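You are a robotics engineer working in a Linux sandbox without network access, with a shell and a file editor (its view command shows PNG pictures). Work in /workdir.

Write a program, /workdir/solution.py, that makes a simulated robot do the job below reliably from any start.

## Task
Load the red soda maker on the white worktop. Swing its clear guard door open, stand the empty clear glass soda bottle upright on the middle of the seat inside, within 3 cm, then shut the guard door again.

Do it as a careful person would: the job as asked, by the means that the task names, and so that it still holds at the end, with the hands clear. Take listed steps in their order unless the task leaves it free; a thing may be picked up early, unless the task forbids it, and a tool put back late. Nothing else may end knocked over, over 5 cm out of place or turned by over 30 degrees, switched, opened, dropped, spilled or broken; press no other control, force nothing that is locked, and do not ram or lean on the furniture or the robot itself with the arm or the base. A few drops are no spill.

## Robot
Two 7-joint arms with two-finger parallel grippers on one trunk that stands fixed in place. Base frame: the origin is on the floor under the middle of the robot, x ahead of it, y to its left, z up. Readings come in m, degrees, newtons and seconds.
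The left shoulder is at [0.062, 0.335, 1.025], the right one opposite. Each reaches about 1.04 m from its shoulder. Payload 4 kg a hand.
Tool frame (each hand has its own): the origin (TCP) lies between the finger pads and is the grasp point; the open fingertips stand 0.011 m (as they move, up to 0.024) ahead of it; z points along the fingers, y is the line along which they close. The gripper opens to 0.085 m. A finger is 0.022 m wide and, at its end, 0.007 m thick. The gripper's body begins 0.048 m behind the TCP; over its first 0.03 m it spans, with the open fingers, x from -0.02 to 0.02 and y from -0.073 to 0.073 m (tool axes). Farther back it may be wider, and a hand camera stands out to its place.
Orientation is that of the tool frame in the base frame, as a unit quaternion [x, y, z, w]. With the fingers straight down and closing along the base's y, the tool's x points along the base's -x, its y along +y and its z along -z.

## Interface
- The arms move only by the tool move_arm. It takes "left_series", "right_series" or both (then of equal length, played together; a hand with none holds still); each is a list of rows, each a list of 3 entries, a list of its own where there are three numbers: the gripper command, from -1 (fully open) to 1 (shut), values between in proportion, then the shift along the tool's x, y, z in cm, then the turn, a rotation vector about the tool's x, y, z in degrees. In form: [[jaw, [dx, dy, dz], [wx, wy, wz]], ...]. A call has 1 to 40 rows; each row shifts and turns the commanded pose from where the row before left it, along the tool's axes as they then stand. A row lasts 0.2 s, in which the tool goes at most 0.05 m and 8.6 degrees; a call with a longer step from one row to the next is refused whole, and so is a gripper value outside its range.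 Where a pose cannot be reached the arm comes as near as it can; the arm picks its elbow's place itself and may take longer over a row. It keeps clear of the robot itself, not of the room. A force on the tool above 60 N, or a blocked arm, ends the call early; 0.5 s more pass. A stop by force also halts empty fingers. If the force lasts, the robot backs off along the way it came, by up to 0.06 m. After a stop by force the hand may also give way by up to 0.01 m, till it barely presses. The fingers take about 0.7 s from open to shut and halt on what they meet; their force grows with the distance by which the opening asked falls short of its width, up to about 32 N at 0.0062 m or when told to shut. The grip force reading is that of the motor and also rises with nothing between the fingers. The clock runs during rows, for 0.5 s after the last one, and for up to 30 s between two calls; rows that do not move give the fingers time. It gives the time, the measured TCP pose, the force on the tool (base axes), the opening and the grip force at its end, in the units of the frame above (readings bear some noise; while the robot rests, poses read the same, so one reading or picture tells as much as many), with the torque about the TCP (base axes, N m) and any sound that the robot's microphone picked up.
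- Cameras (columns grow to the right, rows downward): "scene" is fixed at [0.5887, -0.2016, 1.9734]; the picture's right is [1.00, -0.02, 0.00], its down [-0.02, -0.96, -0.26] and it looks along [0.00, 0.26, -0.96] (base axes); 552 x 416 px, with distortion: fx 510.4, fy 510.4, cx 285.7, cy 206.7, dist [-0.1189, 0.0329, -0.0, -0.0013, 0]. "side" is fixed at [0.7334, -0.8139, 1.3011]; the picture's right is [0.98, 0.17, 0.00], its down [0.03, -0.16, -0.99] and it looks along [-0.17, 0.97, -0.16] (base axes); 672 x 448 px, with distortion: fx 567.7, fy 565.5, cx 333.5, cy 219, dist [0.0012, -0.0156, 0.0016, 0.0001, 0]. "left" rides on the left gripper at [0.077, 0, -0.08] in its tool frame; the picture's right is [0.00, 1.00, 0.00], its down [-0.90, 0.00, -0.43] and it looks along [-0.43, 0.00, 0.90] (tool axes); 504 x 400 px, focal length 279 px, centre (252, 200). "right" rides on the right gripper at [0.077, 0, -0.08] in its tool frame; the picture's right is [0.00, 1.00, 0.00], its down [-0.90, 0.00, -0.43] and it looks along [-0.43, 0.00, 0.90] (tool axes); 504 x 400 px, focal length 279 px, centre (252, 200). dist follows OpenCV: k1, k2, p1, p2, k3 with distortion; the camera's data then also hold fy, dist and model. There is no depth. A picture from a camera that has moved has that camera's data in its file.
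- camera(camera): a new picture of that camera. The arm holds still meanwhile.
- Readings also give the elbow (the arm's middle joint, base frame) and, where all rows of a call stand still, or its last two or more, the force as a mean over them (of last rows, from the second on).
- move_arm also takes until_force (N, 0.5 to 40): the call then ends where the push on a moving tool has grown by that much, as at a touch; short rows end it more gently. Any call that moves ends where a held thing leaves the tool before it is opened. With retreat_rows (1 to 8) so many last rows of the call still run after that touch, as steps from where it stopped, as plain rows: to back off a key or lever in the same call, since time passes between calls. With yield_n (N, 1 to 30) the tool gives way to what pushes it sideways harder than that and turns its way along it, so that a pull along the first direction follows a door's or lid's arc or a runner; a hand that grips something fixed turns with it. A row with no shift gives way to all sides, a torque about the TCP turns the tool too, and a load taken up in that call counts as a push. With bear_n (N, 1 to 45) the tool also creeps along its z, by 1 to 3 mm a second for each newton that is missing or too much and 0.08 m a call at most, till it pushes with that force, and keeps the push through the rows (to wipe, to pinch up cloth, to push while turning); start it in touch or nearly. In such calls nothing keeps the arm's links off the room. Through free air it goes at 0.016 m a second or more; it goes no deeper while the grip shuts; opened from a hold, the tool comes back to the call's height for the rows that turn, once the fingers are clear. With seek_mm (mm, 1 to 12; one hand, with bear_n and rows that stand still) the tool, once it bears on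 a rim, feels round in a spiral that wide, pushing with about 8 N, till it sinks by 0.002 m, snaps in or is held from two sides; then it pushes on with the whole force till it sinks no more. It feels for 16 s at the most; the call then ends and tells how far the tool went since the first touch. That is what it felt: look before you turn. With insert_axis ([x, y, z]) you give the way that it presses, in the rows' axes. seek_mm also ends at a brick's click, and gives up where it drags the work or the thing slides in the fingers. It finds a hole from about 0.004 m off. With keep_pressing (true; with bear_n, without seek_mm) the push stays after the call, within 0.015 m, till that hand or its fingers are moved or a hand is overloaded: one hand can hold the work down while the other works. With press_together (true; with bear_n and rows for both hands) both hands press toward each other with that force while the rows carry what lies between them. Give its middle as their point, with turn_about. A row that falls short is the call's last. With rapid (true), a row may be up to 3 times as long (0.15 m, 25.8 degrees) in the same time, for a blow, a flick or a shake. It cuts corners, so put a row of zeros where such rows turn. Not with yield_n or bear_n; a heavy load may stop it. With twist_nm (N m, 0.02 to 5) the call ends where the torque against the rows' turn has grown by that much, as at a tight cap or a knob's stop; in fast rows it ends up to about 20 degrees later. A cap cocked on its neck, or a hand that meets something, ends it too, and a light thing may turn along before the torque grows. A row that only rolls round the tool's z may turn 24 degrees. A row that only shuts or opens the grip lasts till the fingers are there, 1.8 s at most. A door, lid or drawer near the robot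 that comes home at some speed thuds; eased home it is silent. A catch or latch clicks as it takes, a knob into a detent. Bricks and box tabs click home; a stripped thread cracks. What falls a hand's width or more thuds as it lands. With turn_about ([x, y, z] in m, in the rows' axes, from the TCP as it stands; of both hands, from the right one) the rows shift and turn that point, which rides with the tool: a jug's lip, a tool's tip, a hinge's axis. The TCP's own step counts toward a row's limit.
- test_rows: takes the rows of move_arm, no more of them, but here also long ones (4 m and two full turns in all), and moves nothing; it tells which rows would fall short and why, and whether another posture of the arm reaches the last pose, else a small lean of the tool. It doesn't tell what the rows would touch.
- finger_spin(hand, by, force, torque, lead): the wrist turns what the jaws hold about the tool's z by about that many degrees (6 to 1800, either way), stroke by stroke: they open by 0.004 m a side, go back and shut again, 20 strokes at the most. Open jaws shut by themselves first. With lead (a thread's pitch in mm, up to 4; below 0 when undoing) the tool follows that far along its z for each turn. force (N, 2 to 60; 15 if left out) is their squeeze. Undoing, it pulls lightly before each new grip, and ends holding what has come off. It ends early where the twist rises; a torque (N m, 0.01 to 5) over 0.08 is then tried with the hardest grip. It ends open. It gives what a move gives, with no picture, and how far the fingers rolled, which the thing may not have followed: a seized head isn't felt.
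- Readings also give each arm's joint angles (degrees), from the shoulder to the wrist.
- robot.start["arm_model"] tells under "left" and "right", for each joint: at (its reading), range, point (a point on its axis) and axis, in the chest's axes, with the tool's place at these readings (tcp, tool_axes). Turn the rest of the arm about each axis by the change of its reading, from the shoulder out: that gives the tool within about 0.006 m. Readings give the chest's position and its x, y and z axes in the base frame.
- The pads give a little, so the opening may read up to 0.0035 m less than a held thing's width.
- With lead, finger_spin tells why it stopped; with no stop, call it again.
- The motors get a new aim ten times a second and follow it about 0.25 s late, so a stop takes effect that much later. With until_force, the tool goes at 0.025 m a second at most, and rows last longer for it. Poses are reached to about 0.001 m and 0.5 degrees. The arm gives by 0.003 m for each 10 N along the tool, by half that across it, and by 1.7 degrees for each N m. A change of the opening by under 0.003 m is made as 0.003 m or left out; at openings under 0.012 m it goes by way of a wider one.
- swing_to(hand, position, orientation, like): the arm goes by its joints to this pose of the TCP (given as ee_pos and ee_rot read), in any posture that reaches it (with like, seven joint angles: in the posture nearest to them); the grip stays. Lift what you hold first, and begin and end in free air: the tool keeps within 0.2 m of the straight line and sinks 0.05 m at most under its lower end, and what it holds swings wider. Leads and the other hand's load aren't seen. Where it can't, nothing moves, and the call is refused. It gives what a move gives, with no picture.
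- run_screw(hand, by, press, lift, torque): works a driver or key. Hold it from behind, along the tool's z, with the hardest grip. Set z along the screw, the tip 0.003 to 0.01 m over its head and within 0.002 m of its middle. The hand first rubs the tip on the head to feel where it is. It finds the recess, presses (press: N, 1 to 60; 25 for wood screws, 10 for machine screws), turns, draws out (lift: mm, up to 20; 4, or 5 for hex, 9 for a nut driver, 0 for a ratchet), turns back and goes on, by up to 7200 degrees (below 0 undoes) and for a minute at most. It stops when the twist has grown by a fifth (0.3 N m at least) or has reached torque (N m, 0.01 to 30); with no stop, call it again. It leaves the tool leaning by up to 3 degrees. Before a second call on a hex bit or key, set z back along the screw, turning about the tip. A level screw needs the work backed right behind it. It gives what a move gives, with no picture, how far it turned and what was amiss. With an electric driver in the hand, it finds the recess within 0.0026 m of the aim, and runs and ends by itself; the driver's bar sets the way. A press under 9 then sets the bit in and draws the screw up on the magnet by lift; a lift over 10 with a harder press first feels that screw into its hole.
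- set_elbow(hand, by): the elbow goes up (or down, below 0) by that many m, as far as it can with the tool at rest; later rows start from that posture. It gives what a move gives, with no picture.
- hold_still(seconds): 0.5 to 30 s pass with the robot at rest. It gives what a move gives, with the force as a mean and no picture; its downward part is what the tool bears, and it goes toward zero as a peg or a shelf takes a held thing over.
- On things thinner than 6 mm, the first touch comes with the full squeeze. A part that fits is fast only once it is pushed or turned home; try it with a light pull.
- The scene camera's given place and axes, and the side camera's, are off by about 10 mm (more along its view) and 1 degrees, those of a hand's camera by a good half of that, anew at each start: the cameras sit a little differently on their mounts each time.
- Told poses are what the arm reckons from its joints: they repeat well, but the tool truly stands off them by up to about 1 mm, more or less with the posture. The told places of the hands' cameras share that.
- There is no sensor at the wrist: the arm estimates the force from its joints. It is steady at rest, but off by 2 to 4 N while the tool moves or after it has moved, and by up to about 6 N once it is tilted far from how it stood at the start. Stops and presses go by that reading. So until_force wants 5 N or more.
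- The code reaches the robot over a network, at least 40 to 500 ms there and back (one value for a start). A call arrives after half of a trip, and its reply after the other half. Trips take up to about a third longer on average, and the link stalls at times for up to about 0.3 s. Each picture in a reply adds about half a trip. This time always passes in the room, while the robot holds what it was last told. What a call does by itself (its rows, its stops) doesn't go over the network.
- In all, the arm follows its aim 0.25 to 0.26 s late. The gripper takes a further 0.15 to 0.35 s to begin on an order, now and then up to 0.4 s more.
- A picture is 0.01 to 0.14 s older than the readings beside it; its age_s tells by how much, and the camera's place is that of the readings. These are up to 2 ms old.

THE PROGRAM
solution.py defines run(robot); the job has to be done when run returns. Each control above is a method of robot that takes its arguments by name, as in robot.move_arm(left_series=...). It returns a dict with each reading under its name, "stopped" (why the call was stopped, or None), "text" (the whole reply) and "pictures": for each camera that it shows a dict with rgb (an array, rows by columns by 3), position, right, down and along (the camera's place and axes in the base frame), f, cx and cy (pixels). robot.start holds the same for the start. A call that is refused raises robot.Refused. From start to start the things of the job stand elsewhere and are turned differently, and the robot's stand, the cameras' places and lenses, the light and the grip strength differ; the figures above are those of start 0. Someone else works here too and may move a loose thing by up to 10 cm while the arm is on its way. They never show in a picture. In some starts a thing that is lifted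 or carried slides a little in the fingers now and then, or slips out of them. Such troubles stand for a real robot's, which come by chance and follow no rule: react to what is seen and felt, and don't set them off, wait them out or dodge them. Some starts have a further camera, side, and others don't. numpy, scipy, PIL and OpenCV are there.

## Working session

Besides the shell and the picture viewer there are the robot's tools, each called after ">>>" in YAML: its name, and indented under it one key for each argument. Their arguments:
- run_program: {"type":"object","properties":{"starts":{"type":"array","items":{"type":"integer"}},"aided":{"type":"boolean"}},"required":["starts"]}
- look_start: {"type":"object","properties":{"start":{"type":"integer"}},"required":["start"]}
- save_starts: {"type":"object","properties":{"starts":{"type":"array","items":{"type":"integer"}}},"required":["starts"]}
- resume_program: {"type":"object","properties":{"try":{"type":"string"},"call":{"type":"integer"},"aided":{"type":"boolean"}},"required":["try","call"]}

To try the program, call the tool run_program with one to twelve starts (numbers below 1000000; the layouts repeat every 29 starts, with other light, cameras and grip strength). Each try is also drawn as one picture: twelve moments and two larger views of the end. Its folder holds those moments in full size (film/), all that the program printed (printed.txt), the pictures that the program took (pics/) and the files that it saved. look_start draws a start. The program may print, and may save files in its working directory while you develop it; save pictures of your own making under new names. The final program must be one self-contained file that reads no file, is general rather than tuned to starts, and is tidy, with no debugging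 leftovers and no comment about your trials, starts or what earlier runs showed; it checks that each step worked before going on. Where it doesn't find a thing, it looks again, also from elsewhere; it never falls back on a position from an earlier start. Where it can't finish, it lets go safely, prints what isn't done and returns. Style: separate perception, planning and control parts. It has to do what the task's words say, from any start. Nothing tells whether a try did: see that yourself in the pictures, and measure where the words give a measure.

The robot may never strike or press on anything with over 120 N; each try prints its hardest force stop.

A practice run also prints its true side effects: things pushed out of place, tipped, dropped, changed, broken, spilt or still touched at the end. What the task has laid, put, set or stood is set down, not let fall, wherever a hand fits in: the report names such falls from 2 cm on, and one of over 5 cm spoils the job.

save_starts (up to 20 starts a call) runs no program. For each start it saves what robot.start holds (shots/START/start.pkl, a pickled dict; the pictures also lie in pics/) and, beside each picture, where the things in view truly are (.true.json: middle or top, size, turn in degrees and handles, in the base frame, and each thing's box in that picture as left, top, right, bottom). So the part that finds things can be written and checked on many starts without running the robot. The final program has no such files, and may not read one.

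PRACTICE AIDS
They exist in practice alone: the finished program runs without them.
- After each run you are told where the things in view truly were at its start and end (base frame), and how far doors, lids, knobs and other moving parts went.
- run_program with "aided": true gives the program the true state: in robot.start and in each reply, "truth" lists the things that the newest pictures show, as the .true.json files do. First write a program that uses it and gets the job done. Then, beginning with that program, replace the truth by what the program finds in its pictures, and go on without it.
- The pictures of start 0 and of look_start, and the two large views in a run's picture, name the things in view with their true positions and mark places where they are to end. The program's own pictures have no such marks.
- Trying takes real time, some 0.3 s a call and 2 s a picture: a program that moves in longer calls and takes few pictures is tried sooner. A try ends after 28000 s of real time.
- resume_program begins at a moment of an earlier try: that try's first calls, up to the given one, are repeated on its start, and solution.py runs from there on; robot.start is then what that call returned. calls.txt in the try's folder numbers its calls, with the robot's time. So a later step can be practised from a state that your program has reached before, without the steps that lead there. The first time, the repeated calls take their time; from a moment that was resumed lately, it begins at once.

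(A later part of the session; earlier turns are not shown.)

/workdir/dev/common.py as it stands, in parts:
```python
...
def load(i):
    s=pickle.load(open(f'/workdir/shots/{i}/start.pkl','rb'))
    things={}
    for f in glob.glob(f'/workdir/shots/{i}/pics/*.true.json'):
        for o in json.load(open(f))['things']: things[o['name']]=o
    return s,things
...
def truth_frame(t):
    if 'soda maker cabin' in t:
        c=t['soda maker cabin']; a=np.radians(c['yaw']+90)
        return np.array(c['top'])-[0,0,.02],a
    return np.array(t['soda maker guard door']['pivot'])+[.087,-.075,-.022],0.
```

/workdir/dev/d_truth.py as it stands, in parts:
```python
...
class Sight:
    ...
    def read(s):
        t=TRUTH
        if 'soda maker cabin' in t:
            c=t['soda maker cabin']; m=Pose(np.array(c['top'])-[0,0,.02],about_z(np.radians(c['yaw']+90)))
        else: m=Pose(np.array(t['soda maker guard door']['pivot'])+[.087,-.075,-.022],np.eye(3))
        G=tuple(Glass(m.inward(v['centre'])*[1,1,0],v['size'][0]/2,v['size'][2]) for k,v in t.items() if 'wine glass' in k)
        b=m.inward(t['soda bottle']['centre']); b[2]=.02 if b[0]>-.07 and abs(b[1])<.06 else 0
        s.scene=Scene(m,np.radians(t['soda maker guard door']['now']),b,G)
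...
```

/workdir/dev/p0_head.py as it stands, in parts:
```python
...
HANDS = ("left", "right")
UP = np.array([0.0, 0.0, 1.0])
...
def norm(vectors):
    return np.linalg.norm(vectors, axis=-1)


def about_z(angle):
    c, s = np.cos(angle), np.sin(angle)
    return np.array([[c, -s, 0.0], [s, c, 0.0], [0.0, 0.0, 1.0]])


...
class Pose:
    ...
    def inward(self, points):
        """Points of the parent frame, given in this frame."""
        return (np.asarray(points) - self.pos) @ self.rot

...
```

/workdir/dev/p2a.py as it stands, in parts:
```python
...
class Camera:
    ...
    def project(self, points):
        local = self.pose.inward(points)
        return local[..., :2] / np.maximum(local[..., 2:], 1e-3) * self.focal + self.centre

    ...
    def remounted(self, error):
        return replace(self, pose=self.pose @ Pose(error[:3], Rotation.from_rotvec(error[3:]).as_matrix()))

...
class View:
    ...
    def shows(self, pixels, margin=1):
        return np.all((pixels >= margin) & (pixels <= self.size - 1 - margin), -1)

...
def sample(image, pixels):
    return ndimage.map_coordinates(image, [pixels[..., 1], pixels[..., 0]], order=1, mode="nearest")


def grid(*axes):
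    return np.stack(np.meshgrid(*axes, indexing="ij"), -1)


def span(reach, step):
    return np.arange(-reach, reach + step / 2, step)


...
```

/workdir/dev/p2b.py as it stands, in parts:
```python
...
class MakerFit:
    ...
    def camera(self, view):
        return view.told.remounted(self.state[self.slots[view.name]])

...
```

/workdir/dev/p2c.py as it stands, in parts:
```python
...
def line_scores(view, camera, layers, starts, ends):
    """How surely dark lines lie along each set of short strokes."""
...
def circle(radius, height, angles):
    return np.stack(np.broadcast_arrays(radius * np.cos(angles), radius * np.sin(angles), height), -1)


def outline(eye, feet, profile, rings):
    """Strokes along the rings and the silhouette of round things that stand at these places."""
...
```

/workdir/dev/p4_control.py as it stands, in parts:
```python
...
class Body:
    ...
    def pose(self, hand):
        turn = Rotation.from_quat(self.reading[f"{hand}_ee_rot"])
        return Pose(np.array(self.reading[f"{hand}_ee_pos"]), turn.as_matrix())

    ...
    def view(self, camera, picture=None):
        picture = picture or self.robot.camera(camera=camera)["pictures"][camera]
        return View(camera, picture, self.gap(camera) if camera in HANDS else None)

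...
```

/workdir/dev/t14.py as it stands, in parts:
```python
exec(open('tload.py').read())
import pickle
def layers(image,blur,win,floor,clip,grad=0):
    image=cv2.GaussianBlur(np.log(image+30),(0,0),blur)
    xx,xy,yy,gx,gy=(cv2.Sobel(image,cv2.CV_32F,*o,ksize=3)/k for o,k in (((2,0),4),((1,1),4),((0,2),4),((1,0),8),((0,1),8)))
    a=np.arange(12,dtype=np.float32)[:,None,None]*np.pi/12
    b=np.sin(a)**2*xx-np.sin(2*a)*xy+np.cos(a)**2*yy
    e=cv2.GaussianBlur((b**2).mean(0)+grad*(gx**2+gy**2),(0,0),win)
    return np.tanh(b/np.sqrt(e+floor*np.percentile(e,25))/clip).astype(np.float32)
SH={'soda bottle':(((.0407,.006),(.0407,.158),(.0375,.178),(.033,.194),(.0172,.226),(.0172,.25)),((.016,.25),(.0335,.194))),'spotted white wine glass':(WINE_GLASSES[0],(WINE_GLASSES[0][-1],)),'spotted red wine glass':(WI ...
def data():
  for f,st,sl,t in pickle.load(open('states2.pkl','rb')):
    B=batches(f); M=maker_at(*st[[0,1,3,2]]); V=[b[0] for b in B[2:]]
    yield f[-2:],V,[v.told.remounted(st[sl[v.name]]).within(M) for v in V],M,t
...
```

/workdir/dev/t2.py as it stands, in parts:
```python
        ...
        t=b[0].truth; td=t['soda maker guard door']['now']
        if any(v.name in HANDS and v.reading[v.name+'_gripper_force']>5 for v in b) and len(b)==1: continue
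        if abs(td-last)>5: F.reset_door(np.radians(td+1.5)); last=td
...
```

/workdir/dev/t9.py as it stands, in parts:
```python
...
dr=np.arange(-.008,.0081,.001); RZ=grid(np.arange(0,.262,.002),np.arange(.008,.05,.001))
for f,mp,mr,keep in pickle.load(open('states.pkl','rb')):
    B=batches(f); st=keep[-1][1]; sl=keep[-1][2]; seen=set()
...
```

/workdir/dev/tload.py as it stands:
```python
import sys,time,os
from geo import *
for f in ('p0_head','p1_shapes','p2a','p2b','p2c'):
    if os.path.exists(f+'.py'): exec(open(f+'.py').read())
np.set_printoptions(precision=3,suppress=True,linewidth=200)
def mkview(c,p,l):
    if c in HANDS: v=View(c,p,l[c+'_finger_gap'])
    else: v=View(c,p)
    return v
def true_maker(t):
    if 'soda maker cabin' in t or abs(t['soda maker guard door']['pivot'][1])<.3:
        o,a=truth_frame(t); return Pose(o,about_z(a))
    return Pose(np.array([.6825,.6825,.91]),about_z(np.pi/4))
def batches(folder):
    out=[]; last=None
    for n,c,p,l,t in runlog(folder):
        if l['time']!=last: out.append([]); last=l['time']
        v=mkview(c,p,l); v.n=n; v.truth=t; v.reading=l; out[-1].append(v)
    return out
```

View /workdir/view/a.png

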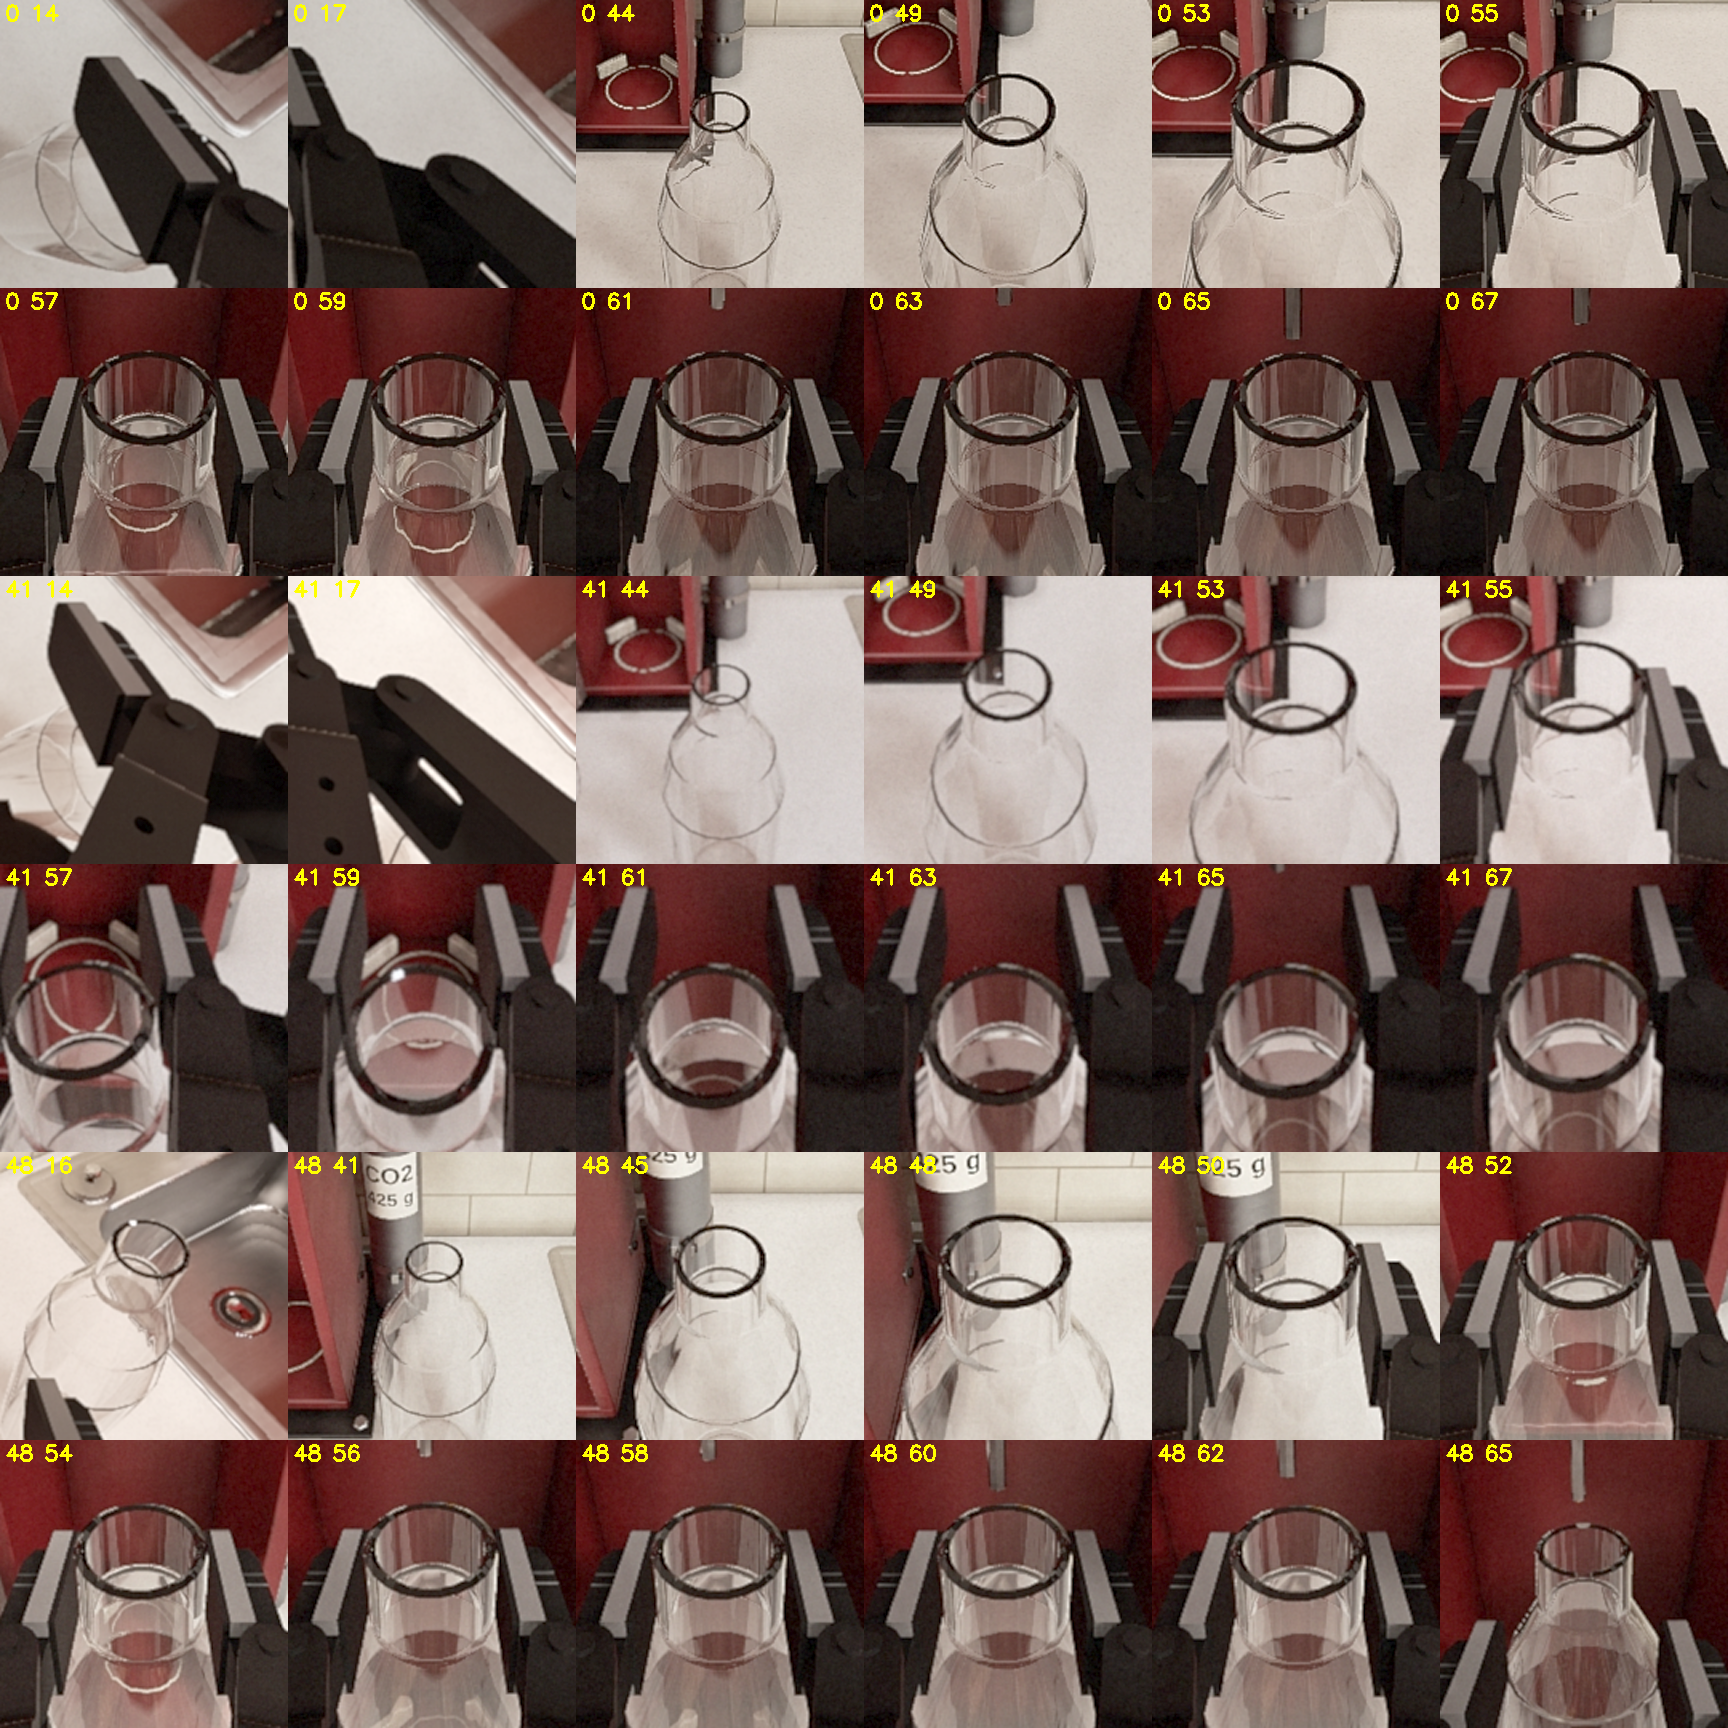

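```bash
cd /workdir/dev; cat > t15.py <<'EOF'
exec(open('tload.py').read())
import pickle
def mscore(img,view,camera,centres,pairs,k,c0=20,n=32):
    radii=np.array(pairs).reshape(-1,1)
    px=camera.project(centres[:,None,None]+circle(radii,0.,np.arange(n)*2*np.pi/n))
    v=sample(img,px); dark,light=v[:,0::2],v[:,1::2]
    t=np.tanh((light-dark)/(light+dark+c0)/k)*view.shows(px[:,0])[:,None]
    return t
VAR=[(((.016,.0125),(.016,.0195)),.2,0),(((.016,.0125),(.016,.0195)),.1,0),(((.016,.0125),(.016,.0195)),.1,1),(((.016,.013),(.016,.019)),.15,1),(((.0154,.0132),(.0166,.0188)),.1,1)]
res=[]
for f,mp,mr,keep in pickle.load(open('states.pkl','rb'))[int(sys.argv[1])::2]:
    B=batches(f); st=keep[-1][1]; sl=keep[-1][2]; seen=set()
    for b in B[1:]:
      for v in b:
        if v.name not in HANDS or v.tool.pos[2]>1.35 or 'soda bottle' not in v.truth: continue
        t=v.truth['soda bottle']; top=np.array(t['centre'])+.125*UP
        if t['tilt']>2 or min(abs(top[2]-1.16),abs(top[2]-1.18))>.002 or .028<v.gap<.039 and v.reading[v.name+'_gripper_force']>5: continue
        c=v.told.remounted(st[sl[v.name]]); d=c.pose.inward(top)[2]; vis=v.shows(c.project(top),15) and d>0
        if not vis and v.n%3: continue
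        G=top+grid(span(.12,.002),span(.12,.002),[0.]).reshape(-1,3)+[.0007,.0007,0]; G=G[v.shows(c.project(G))&(c.pose.inward(G)[:,2]>.06)]
        if len(G)<10: continue
        img=cv2.GaussianBlur(v.rgb[...,0],(0,0),.7); near=norm(G-top)<.008; far=norm(G-top)>.012; row=[]
        for pairs,k,mn in VAR:
            t_=mscore(img,v,c,G,pairs,k); s=(t_.min(1) if mn else t_.mean(1)).mean(-1)
            row.append((s[near].max() if near.any() else -1,s[far].max()))
        e=(G[np.argmax(np.where(near,s,-1))]-top)[:2]*1000 if near.any() else ''
        print(f[14:],v.n,v.name[0],'d%.2f'%d,'seat' if top[2]>1.17 else '    ',' '.join('%5.2f/%.2f'%r for r in row),e,flush=True)
EOF
(python t15.py 0 > /tmp/a0 & python t15.py 1 > /tmp/a1; wait); cat /tmp/a0 /tmp/a1 | cut -c1-120 | head -130
```

```text
008_start0 14 l d0.19       0.16/0.27  0.20/0.36 -0.11/0.20 -0.10/0.13 -0.12/0.13 [-3.3  6.7]
008_start0 44 r d0.25       0.80/0.37  0.88/0.53  0.80/0.28  0.73/0.21  0.72/0.26 [-1.3 -1.3]
008_start0 49 r d0.16       0.83/0.36  0.86/0.38  0.76/0.22  0.74/0.19  0.61/0.16 [-1.3 -1.3]
008_start0 53 r d0.11       0.91/0.37  0.96/0.47  0.92/0.17  0.87/0.14  0.59/0.15 [-1.3 -1.3]
008_start0 70 r d0.16 seat  0.51/0.27  0.57/0.33  0.45/0.14  0.41/0.10  0.20/0.11 [-1.3 -1.3]
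008_start0 72 r d0.32 seat  0.17/0.23  0.22/0.29 -0.01/0.09 -0.02/0.06 -0.04/0.09 [-1.3 -1.3]
008_start0 101 l d0.27 seat  0.26/0.32  0.36/0.39 -0.02/0.08 -0.03/0.07  0.04/0.09 [-1.3 -3.3]
009_start28 13 l d0.22       0.65/0.30  0.70/0.39  0.58/0.19  0.43/0.10  0.40/0.10 [0.7 2.7]
009_start28 16 l d0.14       0.51/0.33  0.52/0.38  0.48/0.14  0.43/0.14  0.32/0.15 [0.7 0.7]
009_start28 21 l d0.10      -1.00/0.28 -1.00/0.36 -1.00/0.20 -1.00/0.20 -1.00/0.10 
009_start28 27 l d0.31       0.21/0.21  0.24/0.29  0.04/0.11  0.02/0.11 -0.00/0.09 [-1.3  2.7]
009_start28 43 l d0.25       0.55/0.43  0.58/0.59  0.29/0.38  0.25/0.28  0.32/0.34 [-1.3  0.7]
009_start28 47 l d0.16       0.78/0.35  0.81/0.40  0.64/0.15  0.60/0.14  0.46/0.12 [-1.3  0.7]
009_start28 49 l d0.11       0.85/0.33  0.92/0.40  0.86/0.13  0.84/0.16  0.46/0.14 [-1.3  0.7]
009_start35 35 l d0.19       0.71/0.26  0.72/0.33  0.59/0.13  0.61/0.15  0.60/0.14 [-1.3 -1.3]
009_start35 56 l d0.25       0.74/0.23  0.91/0.29  0.87/0.15  0.66/0.11  0.77/0.12 [ 0.7 -3.3]
009_start35 61 l d0.16       0.77/0.32  0.90/0.35  0.88/0.16  0.58/0.11  0.62/0.18 [ 0.7 -3.3]
009_start35 64 l d0.11       0.67/0.33  0.76/0.38  0.70/0.27  0.38/0.21  0.35/0.18 [ 0.7 -3.3]
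009_start35 81 l d0.16 seat  0.58/0.27  0.68/0.34  0.52/0.10  0.44/0.05  0.34/0.06 [-3.3 -3.3]
009_start35 83 l d0.32 seat  0.16/0.28  0.22/0.32 -0.05/0.08 -0.02/0.05 -0.03/0.07 [ 4.7 -5.3]
009_start35 96 l d0.35 seat  0.06/0.13  0.08/0.20 -0.17/0.07 -0.10/0.04 -0.09/0.07 [-7.3  0.7]
009_start35 99 l d0.28 seat -1.00/0.18 -1.00/0.23 -1.00/0.14 -1.00/0.07 -1.00/0.13 
009_start35 111 l d0.27 seat  0.31/0.33  0.38/0.43  0.01/0.12  0.01/0.06  0.07/0.09 [-1.3 -3.3]
009_start41 14 l d0.19       0.23/0.24  0.27/0.29 -0.05/0.09 -0.07/0.09 -0.05/0.09 [2.7 6.7]
009_start41 44 r d0.25       0.54/0.34  0.68/0.47  0.50/0.27  0.36/0.23  0.48/0.25 [-1.3  0.7]
009_start41 49 r d0.16       0.76/0.34  0.84/0.43  0.74/0.23  0.68/0.16  0.65/0.17 [-1.3  0.7]
009_start41 53 r d0.11       0.73/0.43  0.83/0.52  0.76/0.24  0.66/0.12  0.55/0.15 [-1.3  0.7]
009_start46 16 r d0.25       0.85/0.27  0.96/0.34  0.93/0.12  0.84/0.07  0.86/0.11 [ 0.7 -1.3]
009_start46 21 r d0.16       0.90/0.31  0.92/0.36  0.91/0.17  0.88/0.12  0.85/0.14 [ 0.7 -1.3]
009_start46 25 r d0.11       0.96/0.41  0.98/0.44  0.97/0.21  0.96/0.14  0.91/0.16 [ 0.7 -1.3]
009_start46 34 r d0.16       0.45/0.39  0.50/0.46  0.34/0.24  0.35/0.19  0.31/0.21 [ 0.7 -1.3]
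009_start46 36 r d0.22       0.49/0.34  0.57/0.40  0.34/0.12  0.31/0.10  0.35/0.07 [ 0.7 -1.3]
009_start46 47 l d0.26       0.56/0.25  0.74/0.33  0.68/0.14  0.52/0.11  0.61/0.15 [-1.3  0.7]
009_start46 50 l d0.19       0.61/0.30  0.65/0.36  0.54/0.10  0.55/0.07  0.44/0.07 [-1.3  0.7]
009_start46 55 l d0.14       0.38/0.32  0.42/0.38  0.34/0.12  0.32/0.10  0.21/0.13 [-1.3  0.7]
009_start46 62 l d0.34       0.13/0.25  0.19/0.30 -0.15/0.13 -0.18/0.10 -0.12/0.13 [ 0.7 -1.3]
009_start46 77 r d0.25       0.83/0.27  0.96/0.32  0.94/0.13  0.76/0.08  0.87/0.13 [ 0.7 -1.3]
009_start46 82 r d0.16       0.94/0.34  0.99/0.36  0.99/0.18  0.93/0.12  0.88/0.11 [ 0.7 -1.3]
009_start46 86 r d0.11       0.99/0.37  1.00/0.41  1.00/0.14  0.99/0.12  0.97/0.14 [ 0.7 -1.3]
009_start46 148 r d0.15 seat  0.55/0.27  0.59/0.33  0.49/0.08  0.48/0.08  0.27/0.08 [ 0.7 -1.3]
009_start46 150 r d0.31 seat  0.22/0.25  0.31/0.28  0.07/0.06  0.03/0.04  0.10/0.06 [ 0.7 -1.3]
009_start46 163 l d0.35 seat  0.04/0.14  0.06/0.19 -0.15/0.02 -0.09/0.01 -0.09/0.04 [-1.3  6.7]
009_start46 171 l d0.22 seat -1.00/0.17 -1.00/0.23 -1.00/0.09 -1.00/0.05 -1.00/0.04 
009_start46 178 l d0.27 seat  0.28/0.30  0.39/0.42  0.02/0.12 -0.03/0.06  0.01/0.08 [0.7 0.7]
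009_start51 16 r d0.25       0.94/0.30  0.99/0.36  0.98/0.20  0.96/0.20  0.89/0.16 [-1.3 -1.3]
009_start51 21 r d0.16       0.98/0.31  1.00/0.35  1.00/0.19  0.99/0.20  0.98/0.15 [-1.3 -1.3]
009_start51 25 r d0.11       0.94/0.38  0.94/0.49  0.94/0.32  0.94/0.25  0.87/0.22 [-1.3 -1.3]
009_start51 34 r d0.16       0.62/0.36  0.63/0.40  0.42/0.16  0.47/0.13  0.38/0.16 [-1.3 -1.3]
009_start51 36 r d0.23       0.69/0.35  0.75/0.42  0.56/0.18  0.53/0.15  0.46/0.11 [-1.3 -1.3]
009_start51 47 l d0.26       0.60/0.26  0.69/0.38  0.59/0.26  0.52/0.14  0.47/0.21 [-1.3 -1.3]
009_start51 50 l d0.18       0.52/0.32  0.56/0.36  0.44/0.13  0.38/0.09  0.22/0.10 [-1.3 -1.3]
009_start51 62 l d0.34       0.21/0.24  0.29/0.29 -0.07/0.11 -0.06/0.08 -0.03/0.09 [ 4.7 -5.3]
009_start51 77 r d0.25       0.79/0.32  0.86/0.37  0.76/0.23  0.51/0.15  0.65/0.15 [-1.3 -1.3]
009_start51 82 r d0.16       0.92/0.31  0.98/0.36  0.98/0.13  0.84/0.12  0.75/0.10 [-1.3 -1.3]
009_start51 86 r d0.11       0.79/0.29  0.86/0.34  0.73/0.16  0.60/0.14  0.49/0.13 [-1.3  0.7]
009_start51 103 r d0.16 seat  0.84/0.27  0.89/0.33  0.79/0.12  0.77/0.10  0.61/0.10 [-1.3 -1.3]
009_start51 105 r d0.31 seat  0.34/0.23  0.41/0.29  0.25/0.08  0.18/0.09  0.18/0.11 [-1.3 -1.3]
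009_start51 126 l d0.23 seat -1.00/0.16 -1.00/0.24 -1.00/0.07 -1.00/0.04 -1.00/0.06 
009_start51 133 l d0.28 seat  0.38/0.31  0.47/0.40  0.10/0.09  0.10/0.06  0.15/0.09 [-1.3 -3.3]
008_start3 16 r d0.25       0.14/0.34  0.22/0.38  0.00/0.17 -0.03/0.13  0.02/0.14 [ 0.7 -1.3]
008_start3 21 r d0.16       0.10/0.87  0.16/0.92 -0.09/0.85 -0.05/0.81 -0.05/0.79 [0.7 6.7]
008_start3 25 r d0.11       0.09/0.34  0.12/0.35 -0.10/0.11 -0.12/0.07 -0.11/0.12 [-7.3  0.7]
008_start3 34 r d0.16       0.22/0.32  0.26/0.38  0.14/0.14  0.05/0.12  0.07/0.15 [ 2.7 -7.3]
008_start3 36 r d0.22       0.14/0.30  0.18/0.36 -0.07/0.15 -0.09/0.13 -0.07/0.11 [0.7 2.7]
008_start3 48 l d0.27       0.60/0.27  0.71/0.34  0.65/0.21  0.54/0.11  0.58/0.20 [ 0.7 -1.3]
008_start3 51 l d0.20       0.67/0.29  0.77/0.35  0.65/0.15  0.59/0.11  0.34/0.08 [0.7 0.7]
008_start3 56 l d0.15       0.73/0.25  0.82/0.30  0.66/0.16  0.62/0.13  0.03/0.13 [0.7 0.7]
008_start3 63 l d0.36       0.21/0.24  0.29/0.28 -0.05/0.10 -0.08/0.10 -0.01/0.11 [0.7 6.7]
008_start3 78 r d0.25       0.05/0.30  0.08/0.41 -0.20/0.11 -0.15/0.09 -0.13/0.10 [ 0.7 -3.3]
008_start3 83 r d0.16       0.08/0.63  0.10/0.66 -0.09/0.49 -0.06/0.36 -0.08/0.42 [ 4.7 -5.3]
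008_start3 87 r d0.11       0.18/0.33  0.19/0.39 -0.06/0.21 -0.08/0.15 -0.06/0.15 [-1.3  6.7]
008_start3 104 r d0.16 seat  0.19/0.24  0.20/0.29 -0.11/0.06 -0.06/0.05 -0.10/0.06 [2.7 4.7]
008_start3 106 r d0.31 seat  0.13/0.24  0.20/0.30 -0.07/0.04 -0.06/0.03 -0.06/0.05 [2.7 6.7]
008_start3 134 l d0.28 seat  0.28/0.30  0.38/0.39 -0.06/0.11 -0.07/0.10  0.04/0.13 [0.7 0.7]
009_start34 14 l d0.27       0.29/0.23  0.37/0.29  0.14/0.10  0.12/0.07  0.17/0.10 [0.7 2.7]
009_start34 29 l d0.35       0.12/0.20  0.22/0.27  0.08/0.15  0.04/0.11  0.04/0.15 [-1.3 -7.3]
009_start34 44 r d0.25       0.94/0.28  1.00/0.35  1.00/0.19  0.97/0.15  0.97/0.11 [0.7 0.7]
009_start34 49 r d0.16       0.95/0.32  1.00/0.36  0.99/0.15  0.94/0.09  0.83/0.15 [0.7 0.7]
009_start34 53 r d0.11       0.99/0.34  1.00/0.38  1.00/0.18  1.00/0.10  0.84/0.14 [-1.3  0.7]
009_start34 70 r d0.15 seat  0.77/0.28  0.84/0.35  0.76/0.21  0.72/0.10  0.66/0.09 [0.7 0.7]
009_start34 72 r d0.31 seat  0.21/0.27  0.28/0.33  0.06/0.05  0.05/0.07  0.08/0.07 [2.7 0.7]
009_start34 85 l d0.36 seat  0.03/0.15  0.06/0.21 -0.17/0.03 -0.10/0.02 -0.11/0.03 [ 6.7 -3.3]
009_start34 93 l d0.23 seat -1.00/0.15 -1.00/0.20 -1.00/0.05 -1.00/0.03 -1.00/0.05 
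009_start34 100 l d0.28 seat  0.31/0.23  0.41/0.28 -0.04/0.13  0.00/0.11  0.03/0.14 [-1.3  0.7]
009_start38 44 r d0.24       0.81/0.30  0.90/0.37  0.83/0.14  0.57/0.11  0.67/0.23 [-1.3 -1.3]
009_start38 49 r d0.15       0.84/0.34  0.90/0.36  0.86/0.21  0.60/0.16  0.61/0.14 [-1.3 -1.3]
009_start38 53 r d0.10       0.79/0.49  0.84/0.54  0.73/0.32  0.55/0.28  0.44/0.27 [-1.3  0.7]
009_start38 70 r d0.15 seat  0.52/0.27  0.58/0.32  0.42/0.15  0.36/0.11  0.25/0.14 [-3.3  0.7]
009_start38 72 r d0.30 seat  0.26/0.24  0.34/0.28  0.11/0.06  0.07/0.07  0.07/0.06 [-1.3  0.7]
009_start38 93 l d0.23 seat -1.00/0.15 -1.00/0.21 -1.00/0.05 -1.00/0.04 -1.00/0.06 
009_start38 100 l d0.27 seat  0.64/0.25  0.74/0.31  0.49/0.16  0.43/0.09  0.43/0.11 [-3.3 -1.3]
009_start45 16 l d0.22       0.52/0.32  0.59/0.38  0.38/0.16  0.26/0.10  0.36/0.09 [0.7 0.7]
009_start45 19 l d0.15       0.44/0.34  0.44/0.41  0.33/0.12  0.38/0.11  0.29/0.16 [-1.3  0.7]
009_start45 24 l d0.10      -1.00/0.28 -1.00/0.31 -1.00/0.07 -1.00/0.07 -1.00/0.08 
009_start45 30 l d0.31       0.17/0.26  0.18/0.34 -0.04/0.09 -0.02/0.08 -0.03/0.11 [ 6.7 -3.3]
009_start45 48 r d0.25       0.74/0.50  0.82/0.69  0.64/0.46  0.56/0.33  0.61/0.37 [-1.3 -1.3]
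009_start45 52 r d0.16       0.79/0.36  0.81/0.43  0.63/0.22  0.62/0.11  0.52/0.12 [-1.3 -1.3]
009_start45 55 r d0.11       0.89/0.36  0.90/0.40  0.80/0.15  0.87/0.11  0.71/0.08 [-1.3 -1.3]
009_start45 72 r d0.14 seat  0.35/0.34  0.39/0.40  0.21/0.29  0.16/0.25  0.15/0.17 [-1.3  0.7]
009_start45 74 r d0.31 seat  0.33/0.24  0.40/0.30  0.25/0.09  0.20/0.08  0.15/0.07 [-1.3  0.7]
009_start45 87 l d0.36 seat  0.07/0.17  0.12/0.23 -0.13/0.03 -0.08/0.02 -0.06/0.03 [6.7 0.7]
009_start45 90 l d0.28 seat -1.00/0.16 -1.00/0.22 -1.00/0.07 -1.00/0.06 -1.00/0.06 
009_start45 101 l d0.27 seat  0.43/0.25  0.54/0.37  0.20/0.10  0.15/0.07  0.29/0.09 [-1.3  0.7]
009_start48 13 l d0.27       0.66/0.22  0.83/0.34  0.80/0.20  0.67/0.12  0.69/0.17 [0.7 2.7]
009_start48 16 l d0.19       0.69/0.26  0.79/0.28  0.75/0.12  0.67/0.13  0.54/0.08 [0.7 2.7]
009_start48 21 l d0.14       0.45/0.30  0.50/0.34  0.33/0.15  0.26/0.10  0.13/0.11 [0.7 2.7]
009_start48 27 l d0.35       0.17/0.18  0.22/0.25 -0.08/0.06 -0.07/0.03 -0.05/0.06 [ 0.7 -5.3]
009_start48 41 r d0.25       0.75/0.30  0.90/0.36  0.85/0.17  0.68/0.14  0.76/0.13 [0.7 0.7]
009_start48 45 r d0.16       0.70/0.33  0.75/0.36  0.62/0.13  0.52/0.10  0.50/0.12 [ 0.7 -1.3]
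009_start48 48 r d0.11       0.75/0.26  0.84/0.32  0.75/0.15  0.56/0.13  0.50/0.13 [ 0.7 -1.3]
009_start48 65 r d0.16 seat  0.61/0.27  0.70/0.34  0.51/0.17  0.53/0.14  0.35/0.09 [0.7 0.7]
009_start48 67 r d0.31 seat  0.18/0.27  0.24/0.32 -0.07/0.05 -0.03/0.06 -0.05/0.08 [0.7 0.7]
009_start48 87 l d0.22 seat -1.00/0.16 -1.00/0.21 -1.00/0.09 -1.00/0.05 -1.00/0.07 
009_start48 93 l d0.27 seat  0.42/0.31  0.54/0.43  0.23/0.12  0.19/0.10  0.27/0.10 [0.7 0.7]
009_start54 44 r d0.25       0.88/0.42  0.98/0.62  0.98/0.39  0.88/0.26  0.89/0.35 [ 0.7 -3.3]
009_start54 49 r d0.16       0.98/0.38  1.00/0.40  1.00/0.21  0.99/0.13  0.94/0.13 [ 0.7 -3.3]
009_start54 53 r d0.11       0.91/0.40  0.94/0.55  0.88/0.30  0.86/0.14  0.66/0.17 [ 0.7 -3.3]
009_start54 70 r d0.15 seat  0.69/0.32  0.77/0.38  0.59/0.08  0.53/0.07  0.53/0.08 [ 0.7 -3.3]
009_start54 72 r d0.31 seat  0.19/0.23  0.25/0.27  0.03/0.08  0.01/0.06  0.04/0.07 [-1.3 -3.3]
009_start54 93 l d0.22 seat -1.00/0.16 -1.00/0.22 -1.00/0.05 -1.00/0.04 -1.00/0.04 
009_start54 100 l d0.26 seat  0.57/0.36  0.68/0.40  0.49/0.09  0.40/0.07  0.41/0.11 [0.7 0.7]
```

```bash
cd /workdir/dev; cat > t16.py <<'EOF'
__name__='x'; exec(open('t14.py').read())
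RZ=grid(np.arange(0.15,.24,.002),np.arange(.02,.05,.001)); dr=np.arange(-.008,.0081,.001)
for key in list(SH)[1:]:
  acc=[];A=[]
  for name,V,C,M,t in data():
    if key not in t: continue
    p=M.inward(t[key]['centre'])*[1,1,0]
    for v,c in zip(V,C):
        if not v.shows(c.project(p+.2*UP),30): continue
        L=layers(v.rgb.mean(2),1.1,3,4,2,.2)
        best=0
        for d in grid(span(.002,.002),span(.002,.002),[0.]).reshape(-1,3):
            P=p+d+circle(RZ[...,1:2],RZ[...,0:1],np.linspace(0,2*np.pi,33)); s=line_scores(v,c,L,P[:,:,1:],P[:,:,:-1]); best=np.maximum(best,s)
        acc.append(best); i,j=np.unravel_index(best.argmax(),best.shape); print(name,RZ[i,j],round(best.max(),1),end=' | ')
        rows=[]
        for o in dr:
            a,e=outline(c.pose.pos,p[None],np.array(SH[key][0])+[o,0],()); ok=norm(a-e)[0]>0
            r=line_scores(v,c,L,a[0][:,None],e[0][:,None]); n=len(r)//2; rows.append(np.where(ok[:n],(r[:n]+r[n:])/2,np.nan))
        A.append(np.array(rows).T)
  m=np.mean(acc,0); i,j=np.unravel_index(m.argmax(),m.shape); print('\n',key,t[key]['size'],RZ[i,j],m.max())
  a=np.nan_to_num(np.nanmean(A,0)); print((dr[a.argmax(1)]*1000).round().astype(int),a.max(1).round(1))
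EOF
python t16.py 2>/dev/null; python - <<'EOF'
exec(open('tload.py').read())
for i in range(29):
    s,t=load(i); o,a=truth_frame(t); M=Pose(o,about_z(a))
    print(i,*[(k.split()[1][:3],M.inward(v['centre'])[:2].round(2).tolist(),v['size'][0],v['size'][2]) for k,v in sorted(t.items()) if 'wine' in k or k=='soda bottle'])
EOF
```

```text
57 [0.198 0.028] 5.6 | 61 [0.186 0.029] 8.9 | 61 [0.192 0.028] 6.0 | 64 [0.192 0.029] 8.1 | 65 [0.186 0.029] 9.0 | 65 [0.188 0.029] 7.8 | 67 [0.186 0.029] 8.2 | 67 [0.196 0.028] 7.4 | 68 [0.188 0.029] 9.0 | 68 [0.19  0.029] 8.2 | 74 [0.19  0.029] 9.2 | 75 [0.186 0.029] 9.4 | 75 [0.192 0.028] 7.7 | 77 [0.186 0.029] 9.0 | 77 [0.186 0.029] 8.9 | 80 [0.194 0.028] 4.4 | 82 [0.182 0.029] 8.6 | 82 [0.194 0.028] 7.2 | 83 [0.198 0.028] 9.3 | 83 [0.192 0.029] 7.9 | 
 spotted white wine glass [0.074, 0.07, 0.195] [0.192 0.028] 6.768792121368824
[-8  3  1  0 -1 -2 -2 -2 -1] [0.  0.6 0.6 0.5 0.4 0.4 0.5 0.5 0.4]
57 [0.212 0.033] 7.7 | 61 [0.21  0.032] 7.6 | 64 [0.214 0.032] 4.5 | 65 [0.206 0.033] 8.6 | 67 [0.208 0.033] 8.1 | 68 [0.216 0.032] 8.5 | 74 [0.214 0.033] 8.1 | 75 [0.208 0.033] 7.8 | 77 [0.206 0.033] 8.3 | 77 [0.216 0.032] 6.8 | 80 [0.21  0.033] 8.1 | 82 [0.208 0.033] 8.4 | 83 [0.21  0.033] 7.6 | 
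 spotted red wine glass [0.088, 0.084, 0.215] [0.21  0.033] 6.578834001968697
[-8 -8  0  0  1  0  0 -1 -2 -1 -1] [0.  0.  0.4 0.6 0.6 0.6 0.6 0.5 0.7 0.6 0.9]
0 ('bot', [-0.29, -0.11], 0.084, 0.25) ('red', [-0.37, 0.35], 0.088, 0.215) ('whi', [-0.37, 0.22], 0.074, 0.195)
1 ('bot', [-0.25, -0.07], 0.084, 0.25) ('red', [-0.29, 0.22], 0.088, 0.215) ('whi', [-0.29, 0.08], 0.074, 0.195)
2 ('bot', [-0.27, -0.08], 0.084, 0.25) ('whi', [-0.23, 0.22], 0.074, 0.195)
3 ('bot', [-0.14, 0.12], 0.084, 0.25) ('red', [-0.29, 0.4], 0.088, 0.215) ('whi', [-0.29, 0.27], 0.074, 0.195)
4 ('bot', [-0.36, -0.1], 0.084, 0.25) ('red', [-0.29, 0.4], 0.088, 0.215) ('whi', [-0.29, 0.27], 0.074, 0.195)
5 ('bot', [-0.19, -0.22], 0.084, 0.25) ('red', [-0.29, 0.18], 0.088, 0.215) ('whi', [-0.29, 0.05], 0.074, 0.195)
6 ('bot', [-0.38, 0.09], 0.084, 0.25) ('whi', [-0.29, 0.28], 0.074, 0.195)
7 ('bot', [-0.32, -0.13], 0.084, 0.25) ('red', [-0.29, 0.24], 0.088, 0.215) ('whi', [-0.29, 0.12], 0.074, 0.195)
8 ('bot', [-0.23, -0.07], 0.084, 0.25) ('whi', [-0.23, 0.22], 0.074, 0.195)
9 ('bot', [-0.4, 0.05], 0.084, 0.25) ('red', [-0.29, 0.31], 0.088, 0.215) ('whi', [-0.29, 0.18], 0.074, 0.195)
10 ('bot', [-0.24, -0.24], 0.084, 0.25) ('red', [-0.29, 0.29], 0.088, 0.215) ('whi', [-0.29, 0.16], 0.074, 0.195)
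11 ('bot', [-0.29, -0.1], 0.084, 0.25) ('red', [-0.29, 0.19], 0.088, 0.215) ('whi', [-0.29, 0.06], 0.074, 0.195)
12 ('bot', [-0.3, -0.11], 0.084, 0.25) ('red', [-0.29, 0.17], 0.088, 0.215) ('whi', [-0.29, 0.04], 0.074, 0.195)
13 ('bot', [-0.2, -0.27], 0.084, 0.25) ('red', [-0.29, 0.16], 0.088, 0.215) ('whi', [-0.29, 0.03], 0.074, 0.195)
14 ('bot', [-0.25, -0.17], 0.084, 0.25) ('red', [-0.29, 0.27], 0.088, 0.215) ('whi', [-0.29, 0.14], 0.074, 0.195)
15 ('bot', [-0.32, 0.02], 0.084, 0.25)
16 ('bot', [-0.23, -0.14], 0.084, 0.25) ('red', [-0.36, 0.35], 0.088, 0.215) ('whi', [-0.36, 0.22], 0.074, 0.195)
17 ('bot', [-0.22, 0.16], 0.084, 0.25) ('red', [-0.33, 0.35], 0.088, 0.215) ('whi', [-0.33, 0.22], 0.074, 0.195)
18 ('bot', [-0.31, -0.17], 0.084, 0.25) ('red', [-0.29, 0.26], 0.088, 0.215) ('whi', [-0.29, 0.13], 0.074, 0.195)
19 ('bot', [-0.12, -0.16], 0.084, 0.25) ('red', [-0.29, 0.19], 0.088, 0.215) ('whi', [-0.29, 0.06], 0.074, 0.195)
20 ('bot', [-0.31, 0.04], 0.084, 0.25) ('red', [-0.34, 0.35], 0.088, 0.215) ('whi', [-0.34, 0.22], 0.074, 0.195)
21 ('bot', [-0.13, -0.16], 0.084, 0.25) ('whi', [-0.26, 0.22], 0.074, 0.195)
22 ('bot', [-0.29, 0.11], 0.084, 0.25) ('whi', [-0.21, 0.22], 0.074, 0.195)
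23 ('bot', [-0.35, -0.05], 0.084, 0.25) ('red', [-0.29, 0.3], 0.088, 0.215) ('whi', [-0.29, 0.16], 0.074, 0.195)
24 ('bot', [-0.3, -0.2], 0.084, 0.25) ('red', [-0.29, 0.31], 0.088, 0.215) ('whi', [-0.29, 0.18], 0.074, 0.195)
25 ('bot', [-0.4, 0.06], 0.084, 0.25) ('red', [-0.33, 0.35], 0.088, 0.215) ('whi', [-0.33, 0.22], 0.074, 0.195)
26 ('bot', [-0.29, -0.05], 0.084, 0.25) ('red', [-0.29, 0.41], 0.088, 0.215) ('whi', [-0.29, 0.28], 0.074, 0.195)
27 ('bot', [-0.32, -0.23], 0.084, 0.25) ('red', [-0.29, 0.27], 0.088, 0.215) ('whi', [-0.29, 0.14], 0.074, 0.195)
28 ('bot', [-0.23, -0.14], 0.084, 0.25)
```

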